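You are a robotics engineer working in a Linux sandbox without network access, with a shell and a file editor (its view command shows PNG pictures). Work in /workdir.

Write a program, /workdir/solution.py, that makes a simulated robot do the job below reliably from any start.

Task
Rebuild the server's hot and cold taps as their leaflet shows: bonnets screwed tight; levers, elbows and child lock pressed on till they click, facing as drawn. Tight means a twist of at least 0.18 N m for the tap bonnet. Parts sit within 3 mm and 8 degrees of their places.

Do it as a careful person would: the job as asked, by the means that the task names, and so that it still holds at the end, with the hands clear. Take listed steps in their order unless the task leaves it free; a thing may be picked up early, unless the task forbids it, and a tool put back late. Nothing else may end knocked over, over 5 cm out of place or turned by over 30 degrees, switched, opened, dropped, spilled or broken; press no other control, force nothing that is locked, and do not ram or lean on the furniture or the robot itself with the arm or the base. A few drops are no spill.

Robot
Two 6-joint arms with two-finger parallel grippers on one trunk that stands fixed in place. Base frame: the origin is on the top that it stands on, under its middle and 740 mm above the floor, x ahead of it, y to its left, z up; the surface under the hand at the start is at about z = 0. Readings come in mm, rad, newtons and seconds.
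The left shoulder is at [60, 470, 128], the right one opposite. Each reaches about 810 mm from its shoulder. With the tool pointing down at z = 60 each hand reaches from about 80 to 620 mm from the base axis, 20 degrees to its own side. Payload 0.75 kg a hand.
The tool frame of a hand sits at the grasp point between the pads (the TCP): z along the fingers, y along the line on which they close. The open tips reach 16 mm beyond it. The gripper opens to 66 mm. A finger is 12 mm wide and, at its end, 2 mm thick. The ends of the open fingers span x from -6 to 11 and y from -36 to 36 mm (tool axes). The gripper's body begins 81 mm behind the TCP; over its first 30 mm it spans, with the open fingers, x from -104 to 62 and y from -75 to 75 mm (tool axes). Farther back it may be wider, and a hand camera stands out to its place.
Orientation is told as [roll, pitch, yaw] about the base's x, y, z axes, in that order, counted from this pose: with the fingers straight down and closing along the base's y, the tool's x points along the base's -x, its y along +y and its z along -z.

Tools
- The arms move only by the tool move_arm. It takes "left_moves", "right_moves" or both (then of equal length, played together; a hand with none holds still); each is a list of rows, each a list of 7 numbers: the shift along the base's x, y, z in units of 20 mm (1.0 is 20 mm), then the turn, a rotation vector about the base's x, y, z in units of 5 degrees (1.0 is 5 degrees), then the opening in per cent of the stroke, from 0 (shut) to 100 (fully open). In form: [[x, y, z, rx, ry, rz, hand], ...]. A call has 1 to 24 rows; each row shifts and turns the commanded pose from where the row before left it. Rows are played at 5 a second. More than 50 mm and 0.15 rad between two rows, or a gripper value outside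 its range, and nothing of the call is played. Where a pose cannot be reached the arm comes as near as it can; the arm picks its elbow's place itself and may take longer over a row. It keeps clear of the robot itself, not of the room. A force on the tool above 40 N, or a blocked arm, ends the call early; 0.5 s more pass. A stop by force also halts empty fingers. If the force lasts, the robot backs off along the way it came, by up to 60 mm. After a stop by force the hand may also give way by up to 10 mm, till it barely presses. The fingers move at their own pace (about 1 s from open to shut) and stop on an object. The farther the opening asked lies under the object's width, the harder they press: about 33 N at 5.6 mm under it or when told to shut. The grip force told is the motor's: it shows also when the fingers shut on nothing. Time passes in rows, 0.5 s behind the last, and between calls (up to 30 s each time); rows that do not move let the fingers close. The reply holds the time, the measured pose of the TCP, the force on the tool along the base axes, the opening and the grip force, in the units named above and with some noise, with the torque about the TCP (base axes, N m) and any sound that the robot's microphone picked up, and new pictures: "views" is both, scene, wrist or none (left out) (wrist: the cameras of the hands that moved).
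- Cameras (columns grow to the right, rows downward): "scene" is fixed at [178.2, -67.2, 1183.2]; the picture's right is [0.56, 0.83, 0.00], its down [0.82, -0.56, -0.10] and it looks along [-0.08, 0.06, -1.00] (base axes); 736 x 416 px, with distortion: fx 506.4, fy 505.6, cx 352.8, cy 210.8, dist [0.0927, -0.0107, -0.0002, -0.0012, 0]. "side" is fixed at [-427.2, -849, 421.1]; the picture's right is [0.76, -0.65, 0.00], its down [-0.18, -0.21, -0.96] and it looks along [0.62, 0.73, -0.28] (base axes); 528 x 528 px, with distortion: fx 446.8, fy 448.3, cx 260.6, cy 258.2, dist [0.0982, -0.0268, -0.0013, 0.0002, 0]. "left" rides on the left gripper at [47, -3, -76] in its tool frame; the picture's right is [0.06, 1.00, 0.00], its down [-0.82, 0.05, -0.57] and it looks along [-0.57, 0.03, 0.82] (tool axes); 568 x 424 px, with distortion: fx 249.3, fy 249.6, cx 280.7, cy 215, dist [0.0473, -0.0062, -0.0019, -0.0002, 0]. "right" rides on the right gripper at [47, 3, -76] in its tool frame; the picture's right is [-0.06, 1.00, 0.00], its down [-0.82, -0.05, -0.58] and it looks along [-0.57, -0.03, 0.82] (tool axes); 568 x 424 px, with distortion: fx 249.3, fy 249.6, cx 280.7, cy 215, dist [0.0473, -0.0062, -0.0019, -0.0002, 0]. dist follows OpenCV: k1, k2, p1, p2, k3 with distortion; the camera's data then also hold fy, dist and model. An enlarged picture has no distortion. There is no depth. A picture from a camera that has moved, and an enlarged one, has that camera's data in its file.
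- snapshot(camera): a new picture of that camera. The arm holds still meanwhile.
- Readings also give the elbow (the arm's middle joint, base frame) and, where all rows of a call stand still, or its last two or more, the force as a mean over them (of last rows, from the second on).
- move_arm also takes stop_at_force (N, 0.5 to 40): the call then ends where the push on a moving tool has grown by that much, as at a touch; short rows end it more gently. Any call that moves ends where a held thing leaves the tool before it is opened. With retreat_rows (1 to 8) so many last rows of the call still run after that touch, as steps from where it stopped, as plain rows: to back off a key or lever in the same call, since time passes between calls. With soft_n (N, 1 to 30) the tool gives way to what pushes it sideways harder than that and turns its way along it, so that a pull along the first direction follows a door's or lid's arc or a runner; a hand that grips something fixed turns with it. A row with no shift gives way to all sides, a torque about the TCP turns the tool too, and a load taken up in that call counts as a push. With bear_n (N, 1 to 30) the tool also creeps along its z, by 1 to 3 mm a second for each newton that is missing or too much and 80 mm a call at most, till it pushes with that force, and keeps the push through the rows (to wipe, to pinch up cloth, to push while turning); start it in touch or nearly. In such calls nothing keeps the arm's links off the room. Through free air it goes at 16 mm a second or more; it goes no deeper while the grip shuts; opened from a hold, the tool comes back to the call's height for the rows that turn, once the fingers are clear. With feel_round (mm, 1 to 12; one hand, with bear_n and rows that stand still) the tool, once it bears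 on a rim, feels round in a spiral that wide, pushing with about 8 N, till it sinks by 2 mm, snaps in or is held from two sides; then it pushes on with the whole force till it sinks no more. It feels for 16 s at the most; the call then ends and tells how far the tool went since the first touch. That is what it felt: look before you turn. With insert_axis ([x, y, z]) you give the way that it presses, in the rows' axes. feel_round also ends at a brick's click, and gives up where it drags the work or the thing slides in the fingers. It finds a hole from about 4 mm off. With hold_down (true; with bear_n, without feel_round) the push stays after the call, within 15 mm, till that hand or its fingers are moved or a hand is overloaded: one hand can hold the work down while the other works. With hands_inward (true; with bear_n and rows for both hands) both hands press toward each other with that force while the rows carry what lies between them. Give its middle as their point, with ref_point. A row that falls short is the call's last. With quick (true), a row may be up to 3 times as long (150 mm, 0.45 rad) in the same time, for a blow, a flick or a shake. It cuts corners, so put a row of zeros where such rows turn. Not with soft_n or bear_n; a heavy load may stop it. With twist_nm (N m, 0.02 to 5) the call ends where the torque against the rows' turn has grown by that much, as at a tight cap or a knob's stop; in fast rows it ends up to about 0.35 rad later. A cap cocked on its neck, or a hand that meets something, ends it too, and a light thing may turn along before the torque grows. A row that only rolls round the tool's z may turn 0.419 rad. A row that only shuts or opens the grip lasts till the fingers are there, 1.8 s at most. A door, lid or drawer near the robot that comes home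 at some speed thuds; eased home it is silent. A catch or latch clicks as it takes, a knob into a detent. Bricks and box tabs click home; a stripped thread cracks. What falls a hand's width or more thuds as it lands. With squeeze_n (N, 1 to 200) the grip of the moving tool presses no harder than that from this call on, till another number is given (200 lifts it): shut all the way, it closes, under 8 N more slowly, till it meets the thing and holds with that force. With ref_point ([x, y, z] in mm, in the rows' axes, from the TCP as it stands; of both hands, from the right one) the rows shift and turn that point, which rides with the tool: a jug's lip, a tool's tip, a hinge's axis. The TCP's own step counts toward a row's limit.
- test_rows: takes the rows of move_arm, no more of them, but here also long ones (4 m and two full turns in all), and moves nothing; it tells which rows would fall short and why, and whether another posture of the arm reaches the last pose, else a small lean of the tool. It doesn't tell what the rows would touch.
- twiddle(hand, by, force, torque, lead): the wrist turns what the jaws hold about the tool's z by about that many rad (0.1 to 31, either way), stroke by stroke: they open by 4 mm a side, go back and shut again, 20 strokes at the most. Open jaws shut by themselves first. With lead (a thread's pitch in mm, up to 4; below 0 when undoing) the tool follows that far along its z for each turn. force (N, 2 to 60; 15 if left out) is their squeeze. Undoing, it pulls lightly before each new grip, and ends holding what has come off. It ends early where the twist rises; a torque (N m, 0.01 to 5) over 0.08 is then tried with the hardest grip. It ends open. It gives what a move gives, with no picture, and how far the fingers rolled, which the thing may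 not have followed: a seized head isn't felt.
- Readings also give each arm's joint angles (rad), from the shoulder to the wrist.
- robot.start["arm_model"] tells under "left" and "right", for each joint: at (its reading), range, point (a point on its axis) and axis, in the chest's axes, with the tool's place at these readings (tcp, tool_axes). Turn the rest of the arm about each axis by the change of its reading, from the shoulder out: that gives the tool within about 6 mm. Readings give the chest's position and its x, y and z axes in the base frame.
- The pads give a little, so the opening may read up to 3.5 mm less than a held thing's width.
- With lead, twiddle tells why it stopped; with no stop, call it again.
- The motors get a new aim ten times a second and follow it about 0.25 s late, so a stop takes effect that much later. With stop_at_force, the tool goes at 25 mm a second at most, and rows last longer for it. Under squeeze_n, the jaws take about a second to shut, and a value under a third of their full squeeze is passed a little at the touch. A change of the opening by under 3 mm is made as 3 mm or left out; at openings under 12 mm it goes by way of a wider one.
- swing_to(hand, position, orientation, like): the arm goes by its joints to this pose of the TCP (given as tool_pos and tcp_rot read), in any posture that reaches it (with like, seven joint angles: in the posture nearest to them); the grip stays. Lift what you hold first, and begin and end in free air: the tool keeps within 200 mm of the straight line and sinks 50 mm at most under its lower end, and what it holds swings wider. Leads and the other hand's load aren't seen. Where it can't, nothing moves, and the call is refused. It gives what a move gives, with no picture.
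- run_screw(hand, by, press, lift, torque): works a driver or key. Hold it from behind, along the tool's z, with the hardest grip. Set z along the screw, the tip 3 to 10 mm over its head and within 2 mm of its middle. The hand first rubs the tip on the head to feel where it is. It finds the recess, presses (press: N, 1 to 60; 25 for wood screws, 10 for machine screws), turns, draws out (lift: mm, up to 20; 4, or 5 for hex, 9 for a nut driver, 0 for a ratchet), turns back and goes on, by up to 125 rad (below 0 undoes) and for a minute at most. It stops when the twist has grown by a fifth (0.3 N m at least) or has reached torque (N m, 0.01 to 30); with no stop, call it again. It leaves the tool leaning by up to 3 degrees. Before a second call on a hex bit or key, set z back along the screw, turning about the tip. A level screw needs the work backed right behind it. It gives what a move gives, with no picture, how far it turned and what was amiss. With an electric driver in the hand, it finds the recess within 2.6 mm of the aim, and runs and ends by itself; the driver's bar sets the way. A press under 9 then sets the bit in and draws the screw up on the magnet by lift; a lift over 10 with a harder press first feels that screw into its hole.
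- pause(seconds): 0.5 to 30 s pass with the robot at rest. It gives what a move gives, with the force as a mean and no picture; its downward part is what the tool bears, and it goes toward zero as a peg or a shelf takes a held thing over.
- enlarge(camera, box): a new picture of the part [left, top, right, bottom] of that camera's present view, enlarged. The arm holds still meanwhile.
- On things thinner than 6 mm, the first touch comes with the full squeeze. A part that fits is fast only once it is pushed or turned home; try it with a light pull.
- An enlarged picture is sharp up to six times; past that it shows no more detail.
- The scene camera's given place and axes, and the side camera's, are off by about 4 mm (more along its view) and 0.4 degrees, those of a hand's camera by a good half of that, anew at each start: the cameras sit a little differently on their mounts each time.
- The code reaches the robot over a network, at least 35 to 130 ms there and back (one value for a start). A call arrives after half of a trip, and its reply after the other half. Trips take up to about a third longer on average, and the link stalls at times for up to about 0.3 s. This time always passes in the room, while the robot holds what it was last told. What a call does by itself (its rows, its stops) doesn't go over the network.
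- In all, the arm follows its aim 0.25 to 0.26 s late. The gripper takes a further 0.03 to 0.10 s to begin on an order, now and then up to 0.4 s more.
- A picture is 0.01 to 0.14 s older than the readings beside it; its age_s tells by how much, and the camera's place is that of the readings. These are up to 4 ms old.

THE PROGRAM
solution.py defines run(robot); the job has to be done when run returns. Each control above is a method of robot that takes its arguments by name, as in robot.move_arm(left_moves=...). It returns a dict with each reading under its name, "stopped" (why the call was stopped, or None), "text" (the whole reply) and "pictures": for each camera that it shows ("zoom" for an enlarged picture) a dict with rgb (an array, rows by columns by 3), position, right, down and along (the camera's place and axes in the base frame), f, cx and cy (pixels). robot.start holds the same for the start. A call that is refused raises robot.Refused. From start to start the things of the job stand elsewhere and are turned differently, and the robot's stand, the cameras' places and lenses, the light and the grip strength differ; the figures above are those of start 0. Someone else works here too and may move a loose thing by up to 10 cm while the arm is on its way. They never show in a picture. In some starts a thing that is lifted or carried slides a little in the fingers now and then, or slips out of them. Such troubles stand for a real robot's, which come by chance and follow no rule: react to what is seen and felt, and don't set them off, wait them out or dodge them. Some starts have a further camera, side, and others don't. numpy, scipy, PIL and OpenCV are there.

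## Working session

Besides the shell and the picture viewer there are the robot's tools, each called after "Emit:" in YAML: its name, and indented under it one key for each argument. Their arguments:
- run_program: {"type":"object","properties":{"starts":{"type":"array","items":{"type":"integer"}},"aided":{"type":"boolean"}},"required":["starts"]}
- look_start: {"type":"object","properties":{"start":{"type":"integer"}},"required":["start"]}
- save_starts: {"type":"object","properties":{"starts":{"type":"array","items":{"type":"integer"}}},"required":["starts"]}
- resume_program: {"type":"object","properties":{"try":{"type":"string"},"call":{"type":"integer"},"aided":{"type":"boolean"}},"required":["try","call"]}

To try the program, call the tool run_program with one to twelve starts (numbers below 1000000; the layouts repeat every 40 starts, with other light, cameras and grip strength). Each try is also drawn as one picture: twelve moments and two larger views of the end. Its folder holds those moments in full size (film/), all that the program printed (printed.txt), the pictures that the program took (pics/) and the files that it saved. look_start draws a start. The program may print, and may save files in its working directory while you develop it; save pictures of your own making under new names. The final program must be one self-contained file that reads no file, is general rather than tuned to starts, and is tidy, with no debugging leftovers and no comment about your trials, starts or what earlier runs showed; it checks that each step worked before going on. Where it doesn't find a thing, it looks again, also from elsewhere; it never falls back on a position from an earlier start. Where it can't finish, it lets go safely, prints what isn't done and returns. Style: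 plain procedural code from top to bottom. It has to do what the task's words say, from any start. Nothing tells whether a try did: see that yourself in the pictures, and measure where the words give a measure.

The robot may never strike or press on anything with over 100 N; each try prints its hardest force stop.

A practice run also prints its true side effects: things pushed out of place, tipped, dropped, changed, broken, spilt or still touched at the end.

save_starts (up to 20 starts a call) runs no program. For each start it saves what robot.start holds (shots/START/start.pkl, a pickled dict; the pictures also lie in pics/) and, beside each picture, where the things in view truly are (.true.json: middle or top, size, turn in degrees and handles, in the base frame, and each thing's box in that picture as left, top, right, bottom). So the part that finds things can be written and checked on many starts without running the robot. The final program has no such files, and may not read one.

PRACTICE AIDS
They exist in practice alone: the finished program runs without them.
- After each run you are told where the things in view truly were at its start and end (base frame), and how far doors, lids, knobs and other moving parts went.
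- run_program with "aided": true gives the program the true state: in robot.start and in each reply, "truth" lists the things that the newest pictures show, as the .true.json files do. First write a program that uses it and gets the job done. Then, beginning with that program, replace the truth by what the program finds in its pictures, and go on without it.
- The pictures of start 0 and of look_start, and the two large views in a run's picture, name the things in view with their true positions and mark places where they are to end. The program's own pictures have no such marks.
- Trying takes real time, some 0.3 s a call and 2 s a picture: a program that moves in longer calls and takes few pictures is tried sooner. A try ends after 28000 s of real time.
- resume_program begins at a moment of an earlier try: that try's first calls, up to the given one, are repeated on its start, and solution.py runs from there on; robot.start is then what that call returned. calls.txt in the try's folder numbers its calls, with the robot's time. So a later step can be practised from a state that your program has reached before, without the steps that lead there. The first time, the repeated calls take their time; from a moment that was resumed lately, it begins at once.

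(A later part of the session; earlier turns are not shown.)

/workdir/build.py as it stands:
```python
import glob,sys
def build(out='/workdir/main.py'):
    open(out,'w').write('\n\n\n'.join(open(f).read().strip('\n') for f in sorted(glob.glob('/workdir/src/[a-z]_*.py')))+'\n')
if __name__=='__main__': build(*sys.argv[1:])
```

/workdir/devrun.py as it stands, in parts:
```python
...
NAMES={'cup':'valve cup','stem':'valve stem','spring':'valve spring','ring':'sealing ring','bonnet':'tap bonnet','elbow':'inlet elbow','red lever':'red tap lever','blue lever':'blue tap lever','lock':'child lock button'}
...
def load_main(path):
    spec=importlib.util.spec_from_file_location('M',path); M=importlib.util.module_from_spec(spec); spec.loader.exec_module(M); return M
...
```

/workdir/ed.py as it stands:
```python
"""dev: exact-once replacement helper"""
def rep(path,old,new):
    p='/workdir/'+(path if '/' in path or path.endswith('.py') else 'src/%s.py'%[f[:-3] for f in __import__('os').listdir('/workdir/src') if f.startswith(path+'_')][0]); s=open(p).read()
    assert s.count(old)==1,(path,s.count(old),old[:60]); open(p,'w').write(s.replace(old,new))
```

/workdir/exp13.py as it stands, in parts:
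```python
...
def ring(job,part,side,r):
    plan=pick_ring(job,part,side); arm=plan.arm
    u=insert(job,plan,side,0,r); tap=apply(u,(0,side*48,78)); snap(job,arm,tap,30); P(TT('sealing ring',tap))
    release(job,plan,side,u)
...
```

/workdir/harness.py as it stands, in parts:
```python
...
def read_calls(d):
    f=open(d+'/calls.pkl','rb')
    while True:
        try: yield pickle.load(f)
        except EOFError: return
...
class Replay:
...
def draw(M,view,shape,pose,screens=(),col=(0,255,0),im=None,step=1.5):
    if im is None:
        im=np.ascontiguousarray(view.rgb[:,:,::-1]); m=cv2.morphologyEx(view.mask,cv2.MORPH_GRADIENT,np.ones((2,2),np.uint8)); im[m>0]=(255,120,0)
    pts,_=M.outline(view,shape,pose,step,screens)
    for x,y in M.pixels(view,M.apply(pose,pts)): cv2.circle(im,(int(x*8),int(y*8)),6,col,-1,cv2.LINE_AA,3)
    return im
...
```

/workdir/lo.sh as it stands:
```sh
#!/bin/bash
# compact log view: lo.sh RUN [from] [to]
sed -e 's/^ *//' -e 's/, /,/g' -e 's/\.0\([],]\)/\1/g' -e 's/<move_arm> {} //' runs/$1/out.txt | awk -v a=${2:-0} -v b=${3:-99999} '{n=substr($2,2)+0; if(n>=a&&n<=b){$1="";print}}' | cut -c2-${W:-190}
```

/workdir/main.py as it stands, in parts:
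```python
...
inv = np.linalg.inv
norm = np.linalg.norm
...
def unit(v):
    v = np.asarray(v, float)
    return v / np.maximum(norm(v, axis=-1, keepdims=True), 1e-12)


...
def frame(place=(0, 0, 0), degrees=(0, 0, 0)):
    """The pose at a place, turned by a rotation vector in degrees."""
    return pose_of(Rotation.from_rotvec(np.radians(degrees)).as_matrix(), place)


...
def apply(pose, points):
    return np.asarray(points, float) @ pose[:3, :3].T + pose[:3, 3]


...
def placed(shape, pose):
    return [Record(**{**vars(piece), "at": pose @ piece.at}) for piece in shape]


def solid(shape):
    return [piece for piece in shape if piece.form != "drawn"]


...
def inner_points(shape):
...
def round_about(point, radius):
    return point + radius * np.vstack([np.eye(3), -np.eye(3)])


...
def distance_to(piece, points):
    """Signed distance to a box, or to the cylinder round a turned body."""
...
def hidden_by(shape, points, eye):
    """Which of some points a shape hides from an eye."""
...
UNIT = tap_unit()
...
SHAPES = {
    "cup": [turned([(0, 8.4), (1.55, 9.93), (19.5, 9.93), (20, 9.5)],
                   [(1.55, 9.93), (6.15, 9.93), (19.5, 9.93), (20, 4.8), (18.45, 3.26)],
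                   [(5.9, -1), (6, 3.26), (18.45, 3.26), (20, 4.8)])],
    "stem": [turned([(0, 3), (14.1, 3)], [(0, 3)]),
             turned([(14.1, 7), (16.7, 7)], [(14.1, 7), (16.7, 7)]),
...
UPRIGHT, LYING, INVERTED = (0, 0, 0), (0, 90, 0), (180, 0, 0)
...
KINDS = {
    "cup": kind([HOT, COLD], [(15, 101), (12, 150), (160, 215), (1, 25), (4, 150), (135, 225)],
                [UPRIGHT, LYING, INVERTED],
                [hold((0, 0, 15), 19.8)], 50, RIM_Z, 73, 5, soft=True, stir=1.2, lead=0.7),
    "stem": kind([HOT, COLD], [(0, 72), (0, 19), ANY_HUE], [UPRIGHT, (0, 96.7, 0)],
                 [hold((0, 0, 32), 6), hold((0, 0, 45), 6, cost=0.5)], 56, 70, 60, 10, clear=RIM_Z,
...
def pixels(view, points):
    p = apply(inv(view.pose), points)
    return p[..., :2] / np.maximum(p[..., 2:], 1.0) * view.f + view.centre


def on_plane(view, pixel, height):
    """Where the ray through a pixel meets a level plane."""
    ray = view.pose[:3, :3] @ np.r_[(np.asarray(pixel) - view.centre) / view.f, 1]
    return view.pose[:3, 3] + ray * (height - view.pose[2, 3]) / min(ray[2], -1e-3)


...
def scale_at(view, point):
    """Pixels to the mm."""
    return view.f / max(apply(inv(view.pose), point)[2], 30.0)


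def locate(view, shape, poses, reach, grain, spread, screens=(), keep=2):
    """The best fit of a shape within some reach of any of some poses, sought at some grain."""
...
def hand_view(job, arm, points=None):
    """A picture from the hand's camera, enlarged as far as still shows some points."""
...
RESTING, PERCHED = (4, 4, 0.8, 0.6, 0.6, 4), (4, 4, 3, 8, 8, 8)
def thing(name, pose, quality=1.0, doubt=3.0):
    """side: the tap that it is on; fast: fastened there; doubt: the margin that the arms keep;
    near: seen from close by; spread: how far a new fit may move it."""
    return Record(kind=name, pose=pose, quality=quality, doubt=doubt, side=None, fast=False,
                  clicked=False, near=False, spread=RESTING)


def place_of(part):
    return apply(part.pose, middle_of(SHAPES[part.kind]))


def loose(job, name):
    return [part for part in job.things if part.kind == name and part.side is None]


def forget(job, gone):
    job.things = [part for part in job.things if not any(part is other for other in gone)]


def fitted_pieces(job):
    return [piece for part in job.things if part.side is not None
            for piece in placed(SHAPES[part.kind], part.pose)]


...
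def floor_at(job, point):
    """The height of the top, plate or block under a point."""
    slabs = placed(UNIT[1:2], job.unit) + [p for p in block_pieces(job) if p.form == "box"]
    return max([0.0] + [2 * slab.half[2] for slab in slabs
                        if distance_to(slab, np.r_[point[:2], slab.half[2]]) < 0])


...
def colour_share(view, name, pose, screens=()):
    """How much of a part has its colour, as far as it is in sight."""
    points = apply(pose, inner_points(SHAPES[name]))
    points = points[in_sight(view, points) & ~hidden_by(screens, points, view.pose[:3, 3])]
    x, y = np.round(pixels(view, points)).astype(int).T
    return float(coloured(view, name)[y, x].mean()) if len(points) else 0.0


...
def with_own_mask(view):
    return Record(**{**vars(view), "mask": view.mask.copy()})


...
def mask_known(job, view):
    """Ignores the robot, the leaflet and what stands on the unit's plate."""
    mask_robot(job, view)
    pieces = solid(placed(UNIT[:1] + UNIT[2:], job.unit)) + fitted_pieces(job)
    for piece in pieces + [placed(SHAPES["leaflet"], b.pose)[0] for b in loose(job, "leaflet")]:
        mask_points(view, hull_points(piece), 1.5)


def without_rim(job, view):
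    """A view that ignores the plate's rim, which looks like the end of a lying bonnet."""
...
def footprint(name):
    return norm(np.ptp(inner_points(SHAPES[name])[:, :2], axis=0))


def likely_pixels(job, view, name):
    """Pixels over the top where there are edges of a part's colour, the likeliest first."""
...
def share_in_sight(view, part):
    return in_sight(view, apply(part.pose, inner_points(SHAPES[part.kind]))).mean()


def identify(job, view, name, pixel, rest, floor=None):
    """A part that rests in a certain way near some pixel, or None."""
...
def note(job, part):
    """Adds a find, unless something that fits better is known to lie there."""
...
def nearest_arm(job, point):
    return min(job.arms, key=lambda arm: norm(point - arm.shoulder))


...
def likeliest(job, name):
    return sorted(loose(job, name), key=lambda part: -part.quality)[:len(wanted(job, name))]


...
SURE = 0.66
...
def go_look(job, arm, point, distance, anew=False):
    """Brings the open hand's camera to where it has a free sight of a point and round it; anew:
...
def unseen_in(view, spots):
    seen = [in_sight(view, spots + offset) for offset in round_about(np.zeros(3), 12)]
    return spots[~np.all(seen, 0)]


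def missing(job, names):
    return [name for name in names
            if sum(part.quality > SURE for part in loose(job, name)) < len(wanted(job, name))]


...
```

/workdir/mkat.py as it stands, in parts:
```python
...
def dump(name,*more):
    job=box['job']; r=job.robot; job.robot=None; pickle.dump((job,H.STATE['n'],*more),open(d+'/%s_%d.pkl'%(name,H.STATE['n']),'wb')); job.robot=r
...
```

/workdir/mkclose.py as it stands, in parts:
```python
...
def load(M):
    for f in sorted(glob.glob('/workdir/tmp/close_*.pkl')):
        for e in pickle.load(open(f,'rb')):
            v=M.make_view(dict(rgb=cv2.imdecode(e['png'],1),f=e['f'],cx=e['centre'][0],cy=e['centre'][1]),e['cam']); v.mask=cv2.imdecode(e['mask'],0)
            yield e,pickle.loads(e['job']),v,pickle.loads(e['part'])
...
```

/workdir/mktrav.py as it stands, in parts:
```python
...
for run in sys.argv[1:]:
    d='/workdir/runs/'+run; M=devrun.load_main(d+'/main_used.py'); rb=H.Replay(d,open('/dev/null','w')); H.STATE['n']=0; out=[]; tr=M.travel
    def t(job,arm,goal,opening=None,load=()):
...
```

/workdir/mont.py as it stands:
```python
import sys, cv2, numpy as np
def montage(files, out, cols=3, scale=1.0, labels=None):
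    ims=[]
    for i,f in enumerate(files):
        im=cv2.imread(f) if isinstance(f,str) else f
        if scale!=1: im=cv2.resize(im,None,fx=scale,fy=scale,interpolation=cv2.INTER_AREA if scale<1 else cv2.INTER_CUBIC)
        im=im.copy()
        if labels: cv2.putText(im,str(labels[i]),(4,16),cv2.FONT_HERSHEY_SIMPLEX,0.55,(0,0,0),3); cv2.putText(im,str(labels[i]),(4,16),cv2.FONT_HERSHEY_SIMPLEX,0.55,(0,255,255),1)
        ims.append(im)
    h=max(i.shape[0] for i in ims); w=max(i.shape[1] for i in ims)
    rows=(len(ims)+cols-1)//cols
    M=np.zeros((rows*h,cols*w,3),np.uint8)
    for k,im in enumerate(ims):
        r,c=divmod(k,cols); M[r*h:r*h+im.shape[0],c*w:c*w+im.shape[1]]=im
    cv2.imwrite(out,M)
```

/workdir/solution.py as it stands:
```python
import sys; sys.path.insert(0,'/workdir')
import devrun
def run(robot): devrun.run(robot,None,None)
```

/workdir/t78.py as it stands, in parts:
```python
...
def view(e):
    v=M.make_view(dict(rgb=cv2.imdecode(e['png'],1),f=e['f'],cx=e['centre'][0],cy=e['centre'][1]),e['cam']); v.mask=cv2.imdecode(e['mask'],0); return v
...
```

```bash
cd /workdir; W=230 ./lo.sh 055_start1044 | grep -v "look True\|held q\|grip w" | head -40; python an.py 055 130 | head -70
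```

```text
#32 CALIB True [243.3,90.7,0] [[-1.5,0.5,-0.1,4.1,-1,-3.5],[-1.1,0.3,-0.1,1.6,1.3,0.8]]
#56 closer stem[205,-19,26] q0.62 -> ['stem[194,-153,26] q0.88'] pic1
#86 SEARCHED all missing [] ['block[326,340,9] q0.60','block[286,-170,8] q0.68']
#86 STEP cup cpu 61
#86 == cup[383,97,10] q1.07n side 1 left cost 0.5 0.0 sort [0,0,0] q [-0.9,0.6,1.4,-0,1.2,-0.1]
#106 lowered True us q0.72 [-0.1,-0.1,0.3] from [0.1,0.3,1.4] to [-1.2,0.9,4.1] dF [2,-3,9] w16.4 lean 0
#106 STUCK cup 4.1 attempt 0
#117 lowered True us q0.79 [-0.2,-0.3,0.1] from [-0.4,-0.1,-0.4] to [0.4,0,-0.2] dF [6,-8,6] w16.4 lean 11
#123 INSPECT cup 1 True q0.70 col0.86 [-0.2,0.3,1.9] tilt0 turn0 us q0.78 [-0.3,-0.3,0.2] pic10 TRUE [242,138] z[50,70] yaw-94 tilt0
#126 closer cup[267,470,10] q0.85 -> ['cup[264,474,11] q1.07n'] pic11
#126 == cup[264,474,11] q1.07n side -1 left cost 0.5 0.1 sort [0,0,0] q [0,-0.2,2.6,-0,0.8,0]
#144 lowered True us q0.72 [0.2,-0.2,-0.3] from [0.3,0.4,0.2] to [0.2,-0.3,-0.6] dF [0,2,-1] w17.1 lean 0
#150 INSPECT cup -1 True q0.73 col0.89 [-0.1,0,1.3] tilt0 turn0 us q0.83 [0.5,-0,-0.4] pic17 TRUE [242,42] z[50,70] yaw34 tilt0
#150 STEP stem cpu 67
#150 == stem[208,202,30] q0.72n side 1 left cost 0.1 0.0 sort [0,0,0] q [-1.1,0,2.2,-0,0.9,-0]
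#164 NOT HELD q0.17 w0.7 d [0,-0,0] [0,0,0] pic20 TRUE [305,-2] z[4,56] yaw51 tilt0
#164 PUT BACK stem
#168 MOVE FAILED
#168 STRAYS stem
#174 INSPECT stem 1 False q1.00 col1.00 [0,0,0] tilt0 turn0 us q0.80 [0.5,-0.5,0.3] pic21 TRUE [305,-2] z[4,56] yaw51 tilt0
#180 INSPECT stem -1 False q1.00 col0.84 [-0,0,0] tilt0 turn0 us q0.83 [0.4,-0.6,-0.3] pic22 TRUE [305,-2] z[4,56] yaw51 tilt0
#183 closer stem[212,204,30] q1.00 -> ['stem[194,-153,26] q0.88'] pic23
#188 closer stem[194,-153,26] q0.88 -> ['stem[195,-153,26] q1.09n'] pic24
#188 == stem[195,-153,26] q1.09n side -1 right cost 0.3 0.1 sort [0,-8,0] q [1.2,0.1,2.1,-0,0.8,0.1]
#214 lowered True us q0.79 [-0,0.1,-0] from [-0,-0.8,-0.8] to [0.9,0.5,1.1] dF [2,3,8] w5.2 lean 6
#220 INSPECT stem -1 True q0.79 col1.00 [-0,-0.5,-0.1] tilt0 turn0 us q0.81 [-0.2,0.1,0.4] pic31 TRUE [242,42] z[56,108] yaw83 tilt0
#220 STRAYS stem
#226 INSPECT stem 1 False q1.00 col0.82 [0,0,0] tilt0 turn0 us q0.84 [-0.6,0.2,0.3] pic32 TRUE [242,42] z[56,108] yaw83 tilt0
#249 closer stem[208,-19,26] q0.50 -> [] pic33
#403 DEV ABORT
#403 END cpu 199
055_start1028 1589.6 #1029 END cpu 206
  ring #328 INSPECT ring -1 True q0.78 col0.99 [-0.1,0.2,9] tilt23 turn0 pic49 TRUE [342,-107] z[67,90] yaw-60 tilt24
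  ring #380 INSPECT ring 1 True q0.78 col1.00 [0.9,-0.8,10.8] tilt32 turn3 pic57 TRUE [344,-14] z[66,93] yaw-43 tilt33
  elbow #837 held q0.45 w16.6 d [-0.2,-0.1,0.6] [0,0,0] pic110
055_start1036 1706.2 #1049 END cpu 249
  spring #194 look False q0.05 col0.00 d [0,0,0] pic34
  spring #195 MOVE FAILED
  spring #207 INSPECT spring 1 False q1.00 col0.00 [0,0,0] tilt0 turn0 pic36 TRUE [227,343] z[0,16] yaw152 tilt0
  spring #213 INSPECT spring -1 False q1.00 col0.00 [0,-0,0] tilt0 turn0 pic37 TRUE [189,-281] z[0,16] yaw96 tilt0
  spring #349 SEARCHED ['spring'] missing [] ['spring[238,342,7] q1.06n','spring[193,-280,7] q0.70n']
  elbow #882 held q0.47 w16.7 d [-0.1,-0.1,0.1] [0,0,0] pic115
  red le #937 INSPECT red lever 1 True q0.80 col0.95 [-0.2,0.1,1.7] tilt5 turn58 pic123 TRUE [281,70] z[92,124] yaw-32 tilt6
055_start1038 1377.2 #947 END cpu 165
  spring #182 look False q0.09 col0.00 d [0,0,0] pic33
  spring #183 MOVE FAILED
  ring #280 INSPECT ring 1 True q0.84 col1.00 [1.1,-0.7,10.2] tilt35 turn5 pic54 TRUE [344,37] z[66,92] yaw-120 tilt36
  elbow #647 held q0.49 w16.6 d [0.3,-0.2,-0.7] [2,0,1] pic100
  elbow #661 held q0.48 w16.6 d [0.1,0.1,-0.2] [0,0,0] pic102
  elbow #666 <move_arm> {'bear_n': 6,'feel_round': 4,'insert_axis': [0,0,-1]} the left tool went since the first touch: [0.8,-0.3,-8.6] | 
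055_start1041 1428.5 #940 END cpu 196
  cup #112 held q0.79 w16.4 d [-0.4,-0,-1.5] [0,7,0] pic14
  elbow #672 held q0.47 w14.4 d [0.1,-0.1,0] [0,0,2] pic106
  elbow #675 held q0.43 w16.4 d [0.1,-0.1,-0.3] [1,0,1] pic107
055_start1043 1653.0 #1068 END cpu 276
  ring #269 stopped in row 2 (right hand): the held thing left the tool [cmd=meas]
  ring #270 NOT HELD q0.29 w0.0 d [0,-0,0] [0,0,0] pic50 TRUE [293,-15] z[61,99] yaw-21 tilt41
  ring #271 stopped in row 1 (right hand): the held thing left the tool [cmd=meas]
  ring #275 NOT HELD q0.29 w0.0 d [0,-0,0] [0,0,0] pic51 TRUE [293,-15] z[61,99] yaw-21 tilt41
  ring #275 PUT BACK ring
  ring #279 MOVE FAILED
  ring #285 INSPECT ring 1 False q1.00 col0.03 [0,-0,0] tilt0 turn0 pic52 TRUE [293,-15] z[61,99] yaw-21 tilt41
  ring #291 INSPECT ring -1 True q0.64 col0.92 [1.1,-4.5,11.7] tilt35 turn0 pic53 TRUE [293,-15] z[61,99] yaw-21 tilt41
  elbow #633 left hand OOR: row 6 (row 6: the arm would meet the robot's body; short by 6.0 mm and 0.0 rad)
  elbow #635 MOVE FAILED
  elbow #643 left hand OOR: row 3 (row 3: the arm would meet the robot's body; short by 5.0 mm and 0.0 rad)
  elbow #645 MOVE FAILED
  elbow #711 held q0.46 w17.0 d [-0.2,0,0.1] [0,0,0] pic108
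  elbow #722 held q0.49 w17.0 d [0.1,-0,-0.4] [0,2,0] pic110
  elbow #725 <move_arm> {'bear_n': 6,'feel_round': 4,'insert_axis': [0,0,-1]} the left tool went since the first touch: [0.1,-0.4,-8.6] | 
  elbow #732 INSPECT elbow 1 True q0.74 col0.93 [-0.7,0.2,2] tilt0 turn-4 pic111 TRUE [364,87] z[65,93] yaw-94 tilt0
  red le #892 settle failed [0.5,5.4] [1.3,0.9,0.5,-0.3,1.6,1] [2.9,9.9,3.3]
  red le #917 INSPECT red lever 1 True q0.86 col0.93 [0.5,0.4,1.3] tilt6 turn30 pic139 TRUE [274,77] z[92,124] yaw-59 tilt6
  blue l #978 INSPECT blue lever -1 True q0.83 col1.00 [0.5,-0.5,1.3] tilt6 turn-18 pic148 TRUE [272,-1] z[92,117] yaw-109 tilt6
  blue l #993 INSPECT blue lever -1 True q0.92 col1.00 [0.4,-0,1.2] tilt6 turn-35 pic149 TRUE [275,4] z[92,117] yaw-126 tilt6
055_start1044 756.4 #403 END cpu 199
  cup #110 held q0.55 w16.4 d [-0.2,-0,0.1] [1,-7,0] pic7
  stem #164 NOT HELD q0.17 w0.7 d [0,-0,0] [0,0,0] pic20 TRUE [305,-2] z[4,56] yaw51 tilt0
  stem #164 PUT BACK stem
  stem #168 MOVE FAILED
  stem #174 INSPECT stem 1 False q1.00 col1.00 [0,0,0] tilt0 turn0 pic21 TRUE [305,-2] z[4,56] yaw51 tilt0
  stem #180 INSPECT stem -1 False q1.00 col0.84 [-0,0,0] tilt0 turn0 pic22 TRUE [305,-2] z[4,56] yaw51 tilt0
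  stem #403 DEV ABORT
055_start1045 1354.6 #907 END cpu 157
  elbow #662 held q0.47 w16.6 d [0.6,-0.2,-0.8] [-1,0,0] pic96
  elbow #736 held q0.49 w16.8 d [-0.2,0.1,0.3] [-2,0,1] pic109
055_start1048 1388.2 #941 END cpu 182
  spring #208 look False q0.04 col0.00 d [0,0,0] pic35
  spring #209 MOVE FAILED
  elbow #758 INSPECT elbow 1 True q0.85 col0.98 [-0.2,-0.5,1.6] tilt0 turn5 pic117 TRUE [364,-11] z[65,93] yaw-84 tilt0
  red le #794 right hand OOR: row 20 (row 20: the arm would meet the robot's body; short by 8.0 mm and 0.0 rad)
  red le #796 MOVE FAILED
  blue l #867 INSPECT blue lever -1 True q0.93 col1.00 [0.2,-0.5,1.4] tilt6 turn-45 pic135 TRUE [277,-93] z[92,117] yaw-136 tilt6
055_start1049 1353.6 #865 END cpu 185
  stem #156 INSPECT stem -1 False q1.00 col0.58 [-0,-0,0] tilt0 turn0 pic25 TRUE [192,39] z[56,108] yaw90 tilt0
  stem #173 SEARCHED ['stem'] missing [] ['stem[75,35,26] q0.67']
  spring #251 held q0.86 w12.5 d [2.1,0.1,-3.4] [0,-1,0] pic44
  elbow #629 held q0.46 w16.3 d [0.1,-0,-0.2] [0,0,0] pic101
055_start1050 1492.9 #976 END cpu 194
  stem #150 HOOKED True [284,35,11] TRUE [285,35] z[4,20] yaw97 tilt0
  ring #332 INSPECT ring 1 True q0.81 col1.00 [-0.3,-0,8.4] tilt14 turn1 pic66 TRUE [292,-12] z[70,86] yaw-109 tilt15
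```

```bash
cd /workdir && cat sf.py gv.py; ls runs/055_start1044/pics | head -50 | tr '\n' ' '; ./py sf.py 055_start1044 18,19,20,33 2 0.8
```

```text
import sys,cv2
from mont import montage
d=sys.argv[1]; d=d if '/' in d else 'runs/'+d
ks=[int(k) for k in sys.argv[2].split(',')]
montage([cv2.imread(f'{d}/fits/{k:03d}.jpg') for k in ks],'tmp/a.png',int(sys.argv[3]) if len(sys.argv)>3 else 3,float(sys.argv[4]) if len(sys.argv)>4 else 1,ks)
"""dev: the hand view of call n of a run, for a job state"""
import sys,pickle,glob,re,harness as H,main as M,devrun
def job_of(path,name='cup'):
    job,n=pickle.load(open('/workdir/runs/'+path+'.pkl','rb'))[:2]; devrun.upgrade(M,job,name); return job
def first_call(run):
    l=open('/workdir/runs/%s/solution.py'%run).read(); m=re.search(r"\('(\w+)','([\w ]+)'(?:,(\d+))?\)",l)
    if not m: return 0
    return int(m.group(3)) if m.group(3) else pickle.load(open('/workdir/runs/%s/ck_%s.pkl'%(m.group(1),m.group(2).replace(' ','')),'rb'))[1]
def view_of(job,run,n):
    for i,(name,kw,r) in enumerate(H.read_calls('/workdir/runs/'+run),first_call(run)):
        if isinstance(r,str): continue
        if name not in('enlarge','snapshot'): M.take_readings(job,r)
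        if r.get('truth'): H.STATE['truth']=r['truth']
        if i==n:
            r=H.unpng(r)
            class R:
                def snapshot(s,**k): return dict(pictures={kw['camera']:list(r['pictures'].values())[0]})
            job.robot=R()
            if kw['camera']=='scene': return M.scene_view(job)
            return M.hand_view(job,job.arms[kw['camera']=='right'])
000_left.json 000_left.png 000_right.json 000_right.png 000_scene.json 000_scene.png 000_side.json 000_side.png 006_scene.json 006_scene.png 010_left.json 010_left.png 013_zoom.json 013_zoom.png 017_zoom.json 017_zoom.png 021_zoom.json 021_zoom.png 029_right.json 029_right.png 032_zoom.json 032_zoom.png 036_zoom.json 036_zoom.png 040_zoom.json 040_zoom.png 045_scene.json 045_scene.png 046_zoom.json 046_zoom.png 047_zoom.json 047_zoom.png 048_zoom.json 048_zoom.png 049_zoom.json 049_zoom.png 051_zoom.json 051_zoom.png 052_zoom.json 052_zoom.png 053_zoom.json 053_zoom.png 055_zoom.json 055_zoom.png 056_zoom.json 056_zoom.png 058_zoom.json 058_zoom.png 059_zoom.json 059_zoom.png 
```

View /workdir/tmp/a.png

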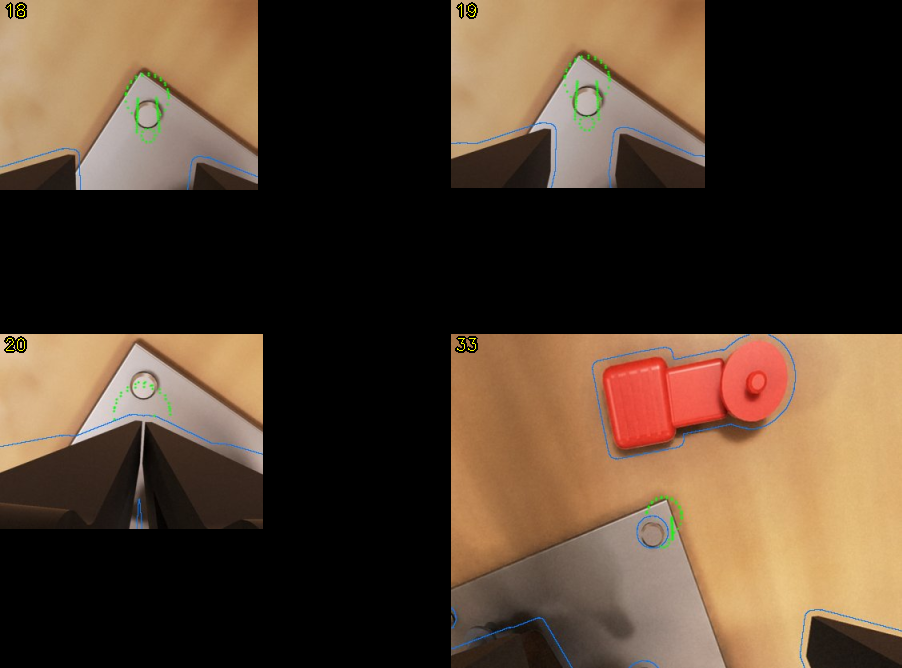

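```bash
cd /workdir && cat > t87.py <<'E'
"""dev: replay; for every scan, how a true part would be seen"""
import sys,pickle,harness as H,devrun,numpy as np,cv2
from mont import montage
run=sys.argv[1]; name=sys.argv[2]; P0=np.array(eval(sys.argv[3]),float); d='/workdir/runs/'+run; M=devrun.load_main(d+'/main_used.py')
rb=H.Replay(d,open('/dev/null','w')); H.STATE['n']=0
sc=M.scan; ims=[]; ks=[]; store=[]
def scan(job,view):
    pose=M.frame(P0); u=M.pixels(view,P0+[0,0,20])
    if (u>0).all() and (u<view.size).all():
        r=job.robot; job.robot=None; store.append(pickle.dumps((job,H.STATE['n'],view))); job.robot=r
        pickle.dump(store,open('tmp/scans.pkl','wb'))
        v=M.with_own_mask(view); M.mask_known(job,v)
        part=M.thing(name,pose); pk=M.likely_pixels(job,v,name)
        hid=M.hidden_by(M.placed(M.UNIT,job.unit),M.apply(pose,M.inner_points(M.SHAPES[name])),v.pose[:3,3]).mean()
        print(H.STATE['n'],'share %.2f hidden %.2f'%(M.share_in_sight(v,part),hid),'scale %.1f'%M.scale_at(v,P0),'peak',round(min([np.linalg.norm(p-u) for p in pk]+[999])/M.scale_at(v,P0)),'q %.2f'%M.locate(v,M.SHAPES[name],[pose],6,0.8,(4,4,.7,1,1,7)).quality,flush=True)
        im=H.draw(M,v,M.SHAPES[name],pose,(),step=3); s=int(50*M.scale_at(v,P0)); im=cv2.copyMakeBorder(im,s,s,s,s,0); x,y=u.astype(int)
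        ims.append(cv2.resize(im[y:y+2*s,x:x+2*s],(300,300))); ks.append(H.STATE['n']); montage(ims,'tmp/a.png',4,1,ks)
    return sc(job,view)
M.scan=scan
try: M.run(rb)
except BaseException as e: print(repr(e))
E
./py t87.py 055_start1044 stem "(306.3,-1.3,4)"
```

```text
42 share 0.92 hidden 0.00 scale 1.6 peak 108 q 0.67
46 share 0.92 hidden 0.00 scale 1.6 peak 5 q 0.66
56 share 0.31 hidden 0.00 scale 2.6 peak 15 q 0.73
68 share 0.00 hidden 0.94 scale 2.4 peak 48 q 0.00
77 share 0.00 hidden 0.90 scale 2.2 peak 30 q 0.00
83 share 0.07 hidden 0.41 scale 2.7 peak 29 q 0.71
235 share 0.92 hidden 0.00 scale 1.6 peak 108 q 0.66
239 share 0.92 hidden 0.00 scale 1.6 peak 5 q 0.69
249 share 0.37 hidden 0.00 scale 2.6 peak 15 q 0.73
261 share 0.00 hidden 0.94 scale 2.4 peak 47 q 0.00
273 share 0.01 hidden 0.90 scale 2.2 peak 30 q 0.00
276 share 0.08 hidden 0.36 scale 2.7 peak 21 q 0.80
322 share 0.27 hidden 0.39 scale 2.6 peak 8 q 0.97
Diverged('end')
```

View /workdir/tmp/a.png

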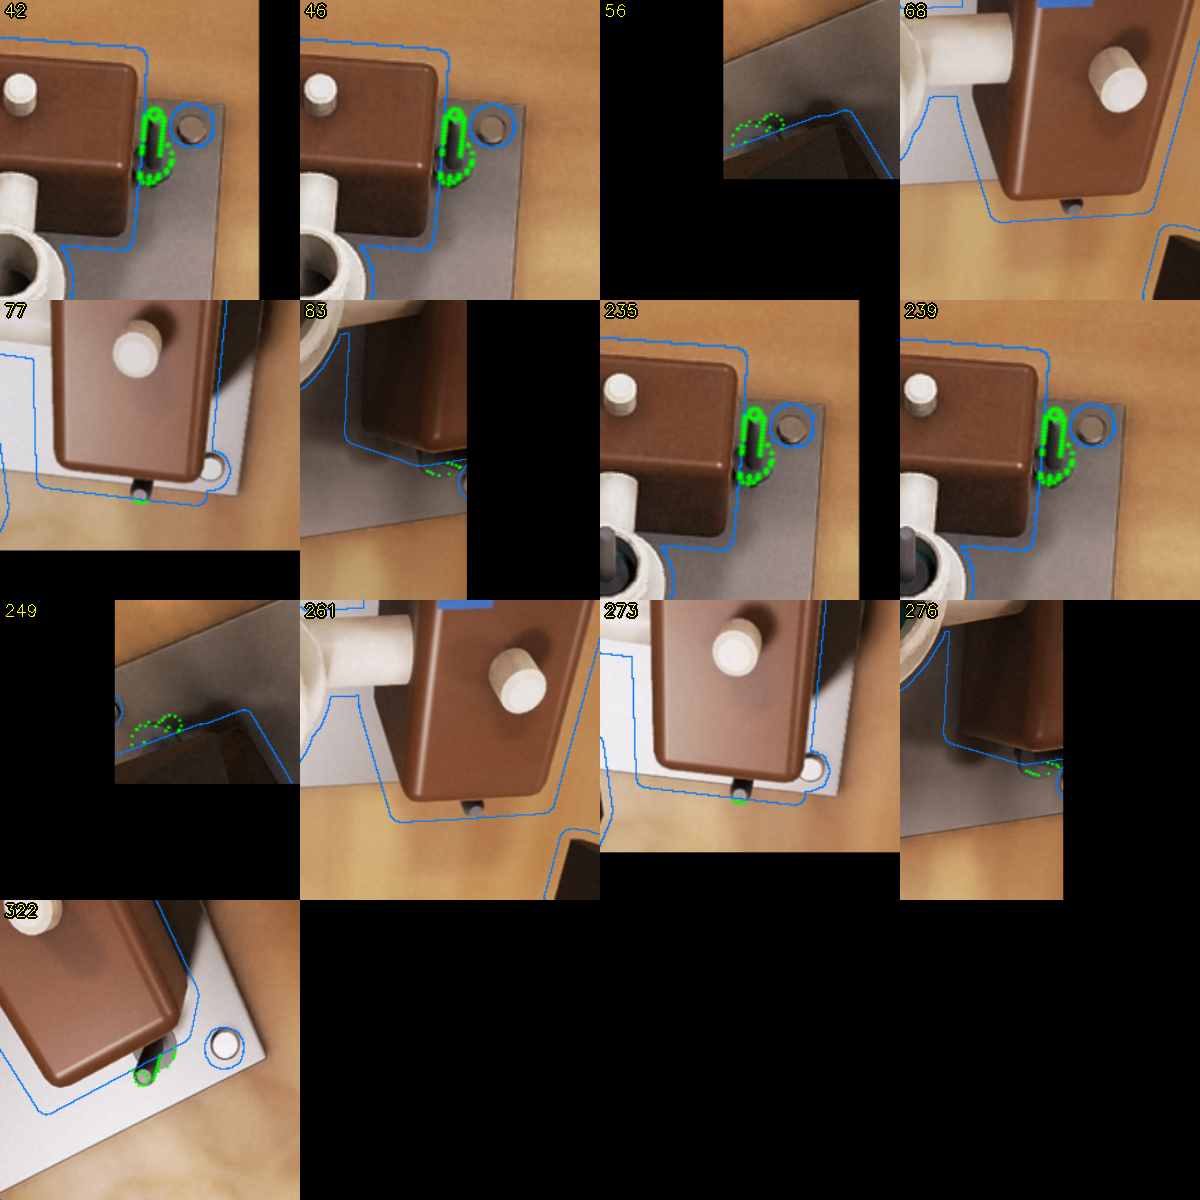

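```bash
cd /workdir && cp tmp/scans.pkl tmp/scans1044.pkl && cat > t88.py <<'E'
import pickle,main as M,numpy as np,harness as H,cv2
from mont import montage
P0=np.array((306.3,-1.3,4)); ims=[]
for s in pickle.load(open('tmp/scans1044.pkl','rb')):
    job,n,view=pickle.loads(s)
    if n not in (42,46,239,322): continue
    M.mask_known(job,view); u=M.pixels(view,P0+[0,0,20]); sc=M.scale_at(view,P0)
    pk=M.likely_pixels(job,view,'stem'); print(n,len(pk),[np.round(M.on_plane(view,p,20)).tolist() for p in pk])
    loc=M.locate; box={}
    def l(*a,**k): box['f']=loc(*a,**k); return box['f']
    M.locate=l
    for p in pk:
        if np.linalg.norm(p-u)<30*sc:
            r=M.identify(job,view,'stem',p,M.UPRIGHT); f=box['f']; part=M.thing('stem',f.pose)
            print('  ',r and round(r.quality,2),np.round(f.pose[:3,3],1),'q%.2f'%f.quality,f.count,'sight',M.share_in_sight(view,part),'col',M.colour_share(view,'stem',f.pose))
    M.locate=loc
    print('  true col',M.colour_share(view,'stem',M.frame(P0)))
E
./py t88.py; sed -n 1,60p t82.py
```

```text
42 10 [[387.0, 297.0, 20.0], [381.0, 96.0, 20.0], [330.0, 398.0, 20.0], [335.0, 381.0, 20.0], [198.0, -18.0, 20.0], [197.0, 4.0, 20.0], [398.0, 159.0, 20.0], [379.0, 162.0, 20.0], [396.0, 138.0, 20.0], [375.0, 139.0, 20.0]]
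  true col 1.0
46 10 [[266.0, -228.0, 20.0], [250.0, -209.0, 20.0], [197.0, -7.0, 20.0], [305.0, -126.0, 20.0], [303.0, -3.0, 20.0], [237.0, -23.0, 20.0], [283.0, -24.0, 20.0], [235.0, 63.0, 20.0], [274.0, -1.0, 20.0], [237.0, 15.0, 20.0]]
   None [306.7   2.    4. ] q0.68 97 sight 0.5 col 1.0
  true col 1.0
239 10 [[269.0, -227.0, 20.0], [249.0, -211.0, 20.0], [197.0, -4.0, 20.0], [305.0, -126.0, 20.0], [200.0, 44.0, 20.0], [303.0, -3.0, 20.0], [235.0, -23.0, 20.0], [278.0, -24.0, 20.0], [235.0, 63.0, 20.0], [276.0, -2.0, 20.0]]
   None [306.1   2.    4. ] q0.70 96 sight 0.49537037037037035 col 1.0
  true col 1.0
322 8 [[335.0, 18.0, 20.0], [302.0, -8.0, 20.0], [336.0, -16.0, 20.0], [222.0, -43.0, 20.0], [340.0, 55.0, 20.0], [306.0, -85.0, 20.0], [252.0, -19.0, 20.0], [332.0, -98.0, 20.0]]
   None [306.9  -1.1   4. ] q0.97 70 sight 0.2199074074074074 col 1.0
  true col 0.9743589743589743
"""audit of false finds when everything counts as dropped"""
import sys
from gv import *
import numpy as np, cv2, os
from mont import montage
from devrun import NAMES
def views(run,base,lo,hi):
    job=job_of(base,'bonnet'); 
    for i,(name,kw,r) in enumerate(H.read_calls('/workdir/runs/'+run),first_call(run)):
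        if isinstance(r,str): continue
        if name not in('enlarge','snapshot'): M.take_readings(job,r); continue
        if not lo<=i<=hi: continue
        r=H.unpng(r)
        class R:
            def snapshot(s,**k): return dict(pictures={kw['camera']:list(r['pictures'].values())[0]})
        job.robot=R()
        v=M.scene_view(job) if kw['camera']=='scene' else M.hand_view(job,job.arms[kw['camera']=='right'])
        yield i,job,v,r.get('truth') or []
SETS=[('045_start1034','045_start1034/at_451',434,520),('050_start1029','045_start1029/at_410',475,572),('045_start1036','045_start1036/at_490',491,517)]
if __name__=='__main__':
  run,base,lo,hi=SETS[int(sys.argv[1])]; out=[]
  for n,job,v,truth in views(run,base,lo,hi):
    M.mask_known(job,v); v=M.without_rim(job,v)
    for name,spec in [("bonnet",M.KINDS["bonnet"])]:
        if name=='ring': finds=[(M.identify_ring(M.imagined(job,list(job.things)),v,p),0) for p in M.likely_pixels(job,v,name)]
        else: finds=[(M.identify(job,v,name,p,rest),k) for p in M.likely_pixels(job,v,name) for k,rest in enumerate(spec.rests)]
        for part,k in finds:
            if not part: continue
            pl=M.place_of(part); near=np.linalg.norm(pl-v.pose[:3,3])<280
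            t=min(truth,key=lambda t:np.linalg.norm(np.array(t['centre'])[:2]-pl[:2])+(0 if t['centre'][2]<40 else 99),default=None)
            d=np.linalg.norm(np.array(t['centre'])[:2]-pl[:2]) if t else 999
            if d<25 and t['centre'][2]<40 and 'block' not in t['name']: continue
            print(n,name,k,pl.round().tolist(),'unit',M.apply(M.inv(job.unit),pl)[:2].round().tolist(),'q%.2f'%(part.quality+.2*near),'n' if near else '',flush=True)
            out.append((n,name,k,H.draw(M,v,M.SHAPES[name],part.pose),part.quality+.2*near))
  pickle.dump(out,open('tmp/fp%s.pkl'%sys.argv[1],'wb'))
```

```bash
cd /workdir && cat > tmp/e.py <<'E'
from ed import rep
rep('g','''def identify(job, view, name, pixel, rest, floor=None):
    """A part that rests in a certain way near some pixel, or None."""''','''def by_the_unit(job, part):
    """Whether a part is so near taps or manifold that it is seen against them or behind them."""
    way_up = place_of(part) * [1, 1, 0] + np.outer([20, 45, 63], [0, 0, 1])
    return any(distance_to(piece, way_up).min() < footprint(part.kind) / 2 + 20
               for piece in solid(placed(UNIT, job.unit)) if piece.half[2] > 2)


def identify(job, view, name, pixel, rest, floor=None):
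    """A part that rests in a certain way near some pixel, or None. One that is only glimpsed
    beside the unit counts as doubtful."""''')
rep('g','''    mirrors = name == "spring" or (name == "bonnet" and part.quality > 0.74)
    if part.quality < 0.5 or share_in_sight(view, part) < 0.6 or (
            colour_share(view, name, part.pose, screens) < (0.25 if mirrors else 0.45)):
        return None
    if rest not in KINDS[name].rests[:KINDS[name].usual] and (name, rest) != ("bonnet", INVERTED):
        part.quality *= 0.87
    return part
''','''    usual = rest in KINDS[name].rests[:KINDS[name].usual] or (name, rest) == ("bonnet", INVERTED)
    share = share_in_sight(view, part)
    if part.quality < 0.5 or not has_colour(view, part, screens):
        return None
    if share < 0.6:
        if not (usual and share > 0.2 and part.quality > 0.6 and by_the_unit(job, part)):
            return None
        part.quality, part.glimpsed = 0.5 + 0.15 * share * part.quality, True
    part.quality *= 1 if usual else 0.87
    return part
''')
rep('g','''def mask_points(view, points, margin):''','''def has_colour(view, part, screens):
    """Bright metal mirrors its surroundings, so less of it shows its own colour."""
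    mirrors = part.kind == "spring" or (part.kind == "bonnet" and part.quality > 0.74)
    return colour_share(view, part.kind, part.pose, screens) >= (0.25 if mirrors else 0.45)


def mask_points(view, points, margin):''')
rep('g','''    near: seen from close by; spread: how far a new fit may move it."""''','''    near: seen from close by; glimpsed: seen only in part; spread: how far a new fit may move it."""''')
rep('g','''clicked=False, near=False, spread=RESTING)''','''clicked=False, near=False, glimpsed=False, spread=RESTING)''')
rep('g','''    return ring and thing("ring", ring.pose, 0.8 * ring.quality)
''','''    if ring:
        ring.quality *= 0.8
    return ring
''')
rep('g','''def scan(job, view):
    """Notes the loose parts in a picture. A kind that was dropped may lie in any way."""''','''def scan(job, view, sought=()):
    """Notes the loose parts in a picture, and of the kinds sought even glimpses. A kind that was
    dropped may lie in any way."""''')
rep('g','''        if share_in_sight(view, part) > 0.5:
            if any(norm(place_of(part) - place) < 12 for place in job.found_empty):
                part.quality = 0.5
''','''        refuted = any(norm(place_of(part) - place) < 12 for place in job.found_empty)
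        if part.glimpsed:
            if part.kind in sought and not refuted and share_in_sight(view, part) > 0.2:
                note(job, part)
        elif share_in_sight(view, part) > 0.5:
            part.quality = 0.5 if refuted else part.quality
''')
rep('i','''def look_closer(job, part, arm=None):
    """Replaces a find by what a close picture shows there."""
    place = place_of(part)
    arm = arm or nearest_arm(job, place)
    arrived = go_look(job, arm, place, 100)
    forget(job, [part])
    if arrived:
        scan(job, hand_view(job, arm, round_about(place, 65)))
    if not any(norm(place_of(other) - place) < 20 for other in loose(job, part.kind)):
        job.found_empty.append(place)
''','''def confirm(job, view, part):
    """Notes a find anew if a close picture shows it plainly, though against the unit."""
    view, screens = without_rim(job, view), solid(placed(UNIT, job.unit)) + fitted_pieces(job)
    found = locate(view, SHAPES[part.kind], [part.pose], 7, 0.6, RESTING, screens)
    part = thing(part.kind, found.pose, found.quality)
    if found.quality > 0.72 and found.count > 60 and has_colour(view, part, screens):
        part.near = True
        note(job, part)


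def look_closer(job, part, arm=None):
    """Replaces a find by what a close picture shows there."""
    place = place_of(part)
    arm = arm or nearest_arm(job, place)

    def seen():
        return any(norm(place_of(other) - place) < 20 for other in loose(job, part.kind))

    arrived = go_look(job, arm, place, 100)
    forget(job, [part])
    if arrived:
        view = hand_view(job, arm, round_about(place, 65))
        scan(job, with_own_mask(view))
        if not seen() and by_the_unit(job, part):
            confirm(job, view, part)
    if not seen():
        job.found_empty.append(place)
''')
rep('i','''def search(job, names, everywhere):''','''def clear_doubts(job, names):
    """Has a close look at doubtful finds, the likeliest first, while such parts are missing."""
    for name in names:
        for part in sorted(loose(job, name), key=lambda part: -part.quality):
            noted = any(part is other for other in job.things)
            if noted and part.quality <= SURE and missing(job, [name]):
                look_closer(job, part)


def search(job, names, everywhere):''')
rep('i','''            scan(job, view)
            unseen = unseen_in(view, unseen)
    for name in names:
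        for part in likeliest(job, name):
            if part.quality <= SURE:
                look_closer(job, part)
''','''            scan(job, view, names)
            unseen = unseen_in(view, unseen)
    clear_doubts(job, names)
''')
rep('i','''            scan(job, view)
            unseen = unseen_in(view, unseen)
        unseen =''','''            scan(job, view, names)
            unseen = unseen_in(view, unseen)
            clear_doubts(job, names)
        unseen =''')
E
./py tmp/e.py && python build.py && cat > mkscans.py <<'E'
"""dev: replay the first search of a run; store every scan's job and view"""
import sys,pickle,harness as H,devrun,numpy as np,cv2,zlib
for run in sys.argv[1:]:
    d='/workdir/runs/'+run; M=devrun.load_main(d+'/main_used.py'); rb=H.Replay(d,open('/dev/null','w')); H.STATE['n']=0
    sc=M.scan; store=[]
    def scan(job,view,*a):
        r=job.robot; job.robot=None; v=dict(vars(view)); v['lab']=None; v['responses']={}
        store.append(zlib.compress(pickle.dumps((job,H.STATE['n'],v)),1)); job.robot=r
        return sc(job,view,*a)
    M.scan=scan
    def stop(job): raise KeyboardInterrupt
    M.assemble=stop
    try: M.run(rb)
    except BaseException as e: pass
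    pickle.dump(store,open(d+'/scans.pkl','wb')); print(run,len(store),flush=True)
E
(./py mkscans.py 055_start1044 055_start1045 055_start1050 055_start1049 055_start1041 055_start1053 & ./py mkscans.py 055_start1036 055_start1028 055_start1038 055_start1043 055_start1048 055_start1051; wait); grep -n "def truth" -A12 harness.py; ls shots | wc -l
```

```text
055_start1036 16
055_start1044 26
055_start1028 22
055_start1045 15
055_start1038 14
055_start1050 16
055_start1043 12
055_start1049 16
055_start1048 16
055_start1041 14
055_start1053 11
055_start1051 24
77:def truth(name,near=None):
78-    t=[t for t in STATE['truth'] or [] if name in t['name']]
79-    if near is not None: t.sort(key=lambda t:np.linalg.norm(np.array(t['centre'])-near))
80-    return t
40
```

```bash
cd /workdir && grep -c "glimpsed" main.py && ls runs/055_*/scans.pkl | wc -l && cat > t89.py <<'E'
"""dev: glimpses and false confirmations in stored scans"""
import sys,pickle,zlib,main as M,numpy as np,harness as H,cv2,json,glob,time
from devrun import NAMES
def scans(run):
    for s in pickle.load(open('runs/%s/scans.pkl'%run,'rb')):
        job,n,v=pickle.loads(zlib.decompress(s)); view=M.Record(**v)
        view.lab=cv2.cvtColor(cv2.GaussianBlur(view.rgb.astype(np.float32)/255,(0,0),0.8),cv2.COLOR_RGB2Lab)
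        for t in job.things: t.glimpsed=False
        yield job,n,view
def truths(run):
    T=[]
    for name,kw,r in H.read_calls('runs/'+run):
        if not isinstance(r,str): T+=r.get('truth') or []
        if len(T)>600: break
    return T
def nearest(T,part):
    pl=M.place_of(part); return min([np.linalg.norm(np.array(t['centre'])[:2]-pl[:2]) for t in T if NAMES[part.kind] in t['name']]+[999])
if __name__=='__main__':
  for run in sys.argv[1:]:
    T=truths(run); out=[]
    for job,n,view in scans(run):
        job.things=[t for t in job.things if t.kind not in M.KINDS]; job.found_empty=[]
        M.scan(job,view,list(M.KINDS))
        out+=['#%d %s%s %.2f%s'%(n,p.kind,M.apply(M.inv(job.unit),M.place_of(p))[:2].round().astype(int).tolist(),p.quality,' TRUE' if nearest(T,p)<10 else '') for p in job.things if p.glimpsed]
    print(run,out,flush=True)
E
(./py t89.py 055_start1044 055_start1045 055_start1050 055_start1049 055_start1041 055_start1053 & ./py t89.py 055_start1036 055_start1028 055_start1038 055_start1043 055_start1048 055_start1051; wait)
```

```text
5
12
055_start1036 []
055_start1044 ['#46 stem[64, -88] 0.55 TRUE', '#56 stem[63, -91] 0.53 TRUE', '#71 blue lever[131, 59] 0.54 TRUE']
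055_start1028 []
055_start1045 []
055_start1038 ['#38 spring[81, 109] 0.53']
055_start1050 []
055_start1043 []
055_start1049 []
055_start1048 []
055_start1041 []
055_start1053 []
055_start1051 []
```

```bash
cd /workdir && cat > t90.py <<'E'
import sys; from t89 import *
rng=np.random.default_rng(0)
for run in sys.argv[1:]:
    T=truths(run); out=[]; tried=0
    for job,n,view in scans(run):
        if view.pose[2,3]>500: continue
        pts=M.apply(job.unit,np.c_[rng.uniform(-45,110,400),rng.uniform(-120,120,400),np.zeros(400)])
        k=0
        for p in pts:
            name=['stem','spring','lock','cup'][k%4]; part=M.thing(name,M.frame((p[0],p[1],M.floor_at(job,p))))
            if not M.by_the_unit(job,part) or min(M.distance_to(q,M.place_of(part)) for q in M.solid(M.placed(M.UNIT[:1]+M.UNIT[2:],job.unit)))<7 or M.share_in_sight(view,part)<.9: continue
            if M.hidden_by(M.placed(M.UNIT,job.unit),M.place_of(part)[None],view.pose[:3,3])[0]: continue
            k+=1; tried+=1; job.things=[]; M.confirm(job,view,part)
            out+=['#%d %s%s %.2f%s'%(n,p.kind,M.apply(M.inv(job.unit),M.place_of(p))[:2].round().astype(int).tolist(),p.quality,' TRUE' if nearest(T,p)<10 else '') for p in job.things]
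            if k>=24: break
    print(run,tried,out,flush=True)
E
(./py t90.py 055_start1044 055_start1045 055_start1050 055_start1049 & ./py t90.py 055_start1036 055_start1028 055_start1038 055_start1051; wait)
```

```text
055_start1036 0 []
055_start1044 229 []
055_start1028 120 []
055_start1045 0 []
055_start1038 0 []
055_start1050 0 []
055_start1049 2 []
055_start1051 163 []
```

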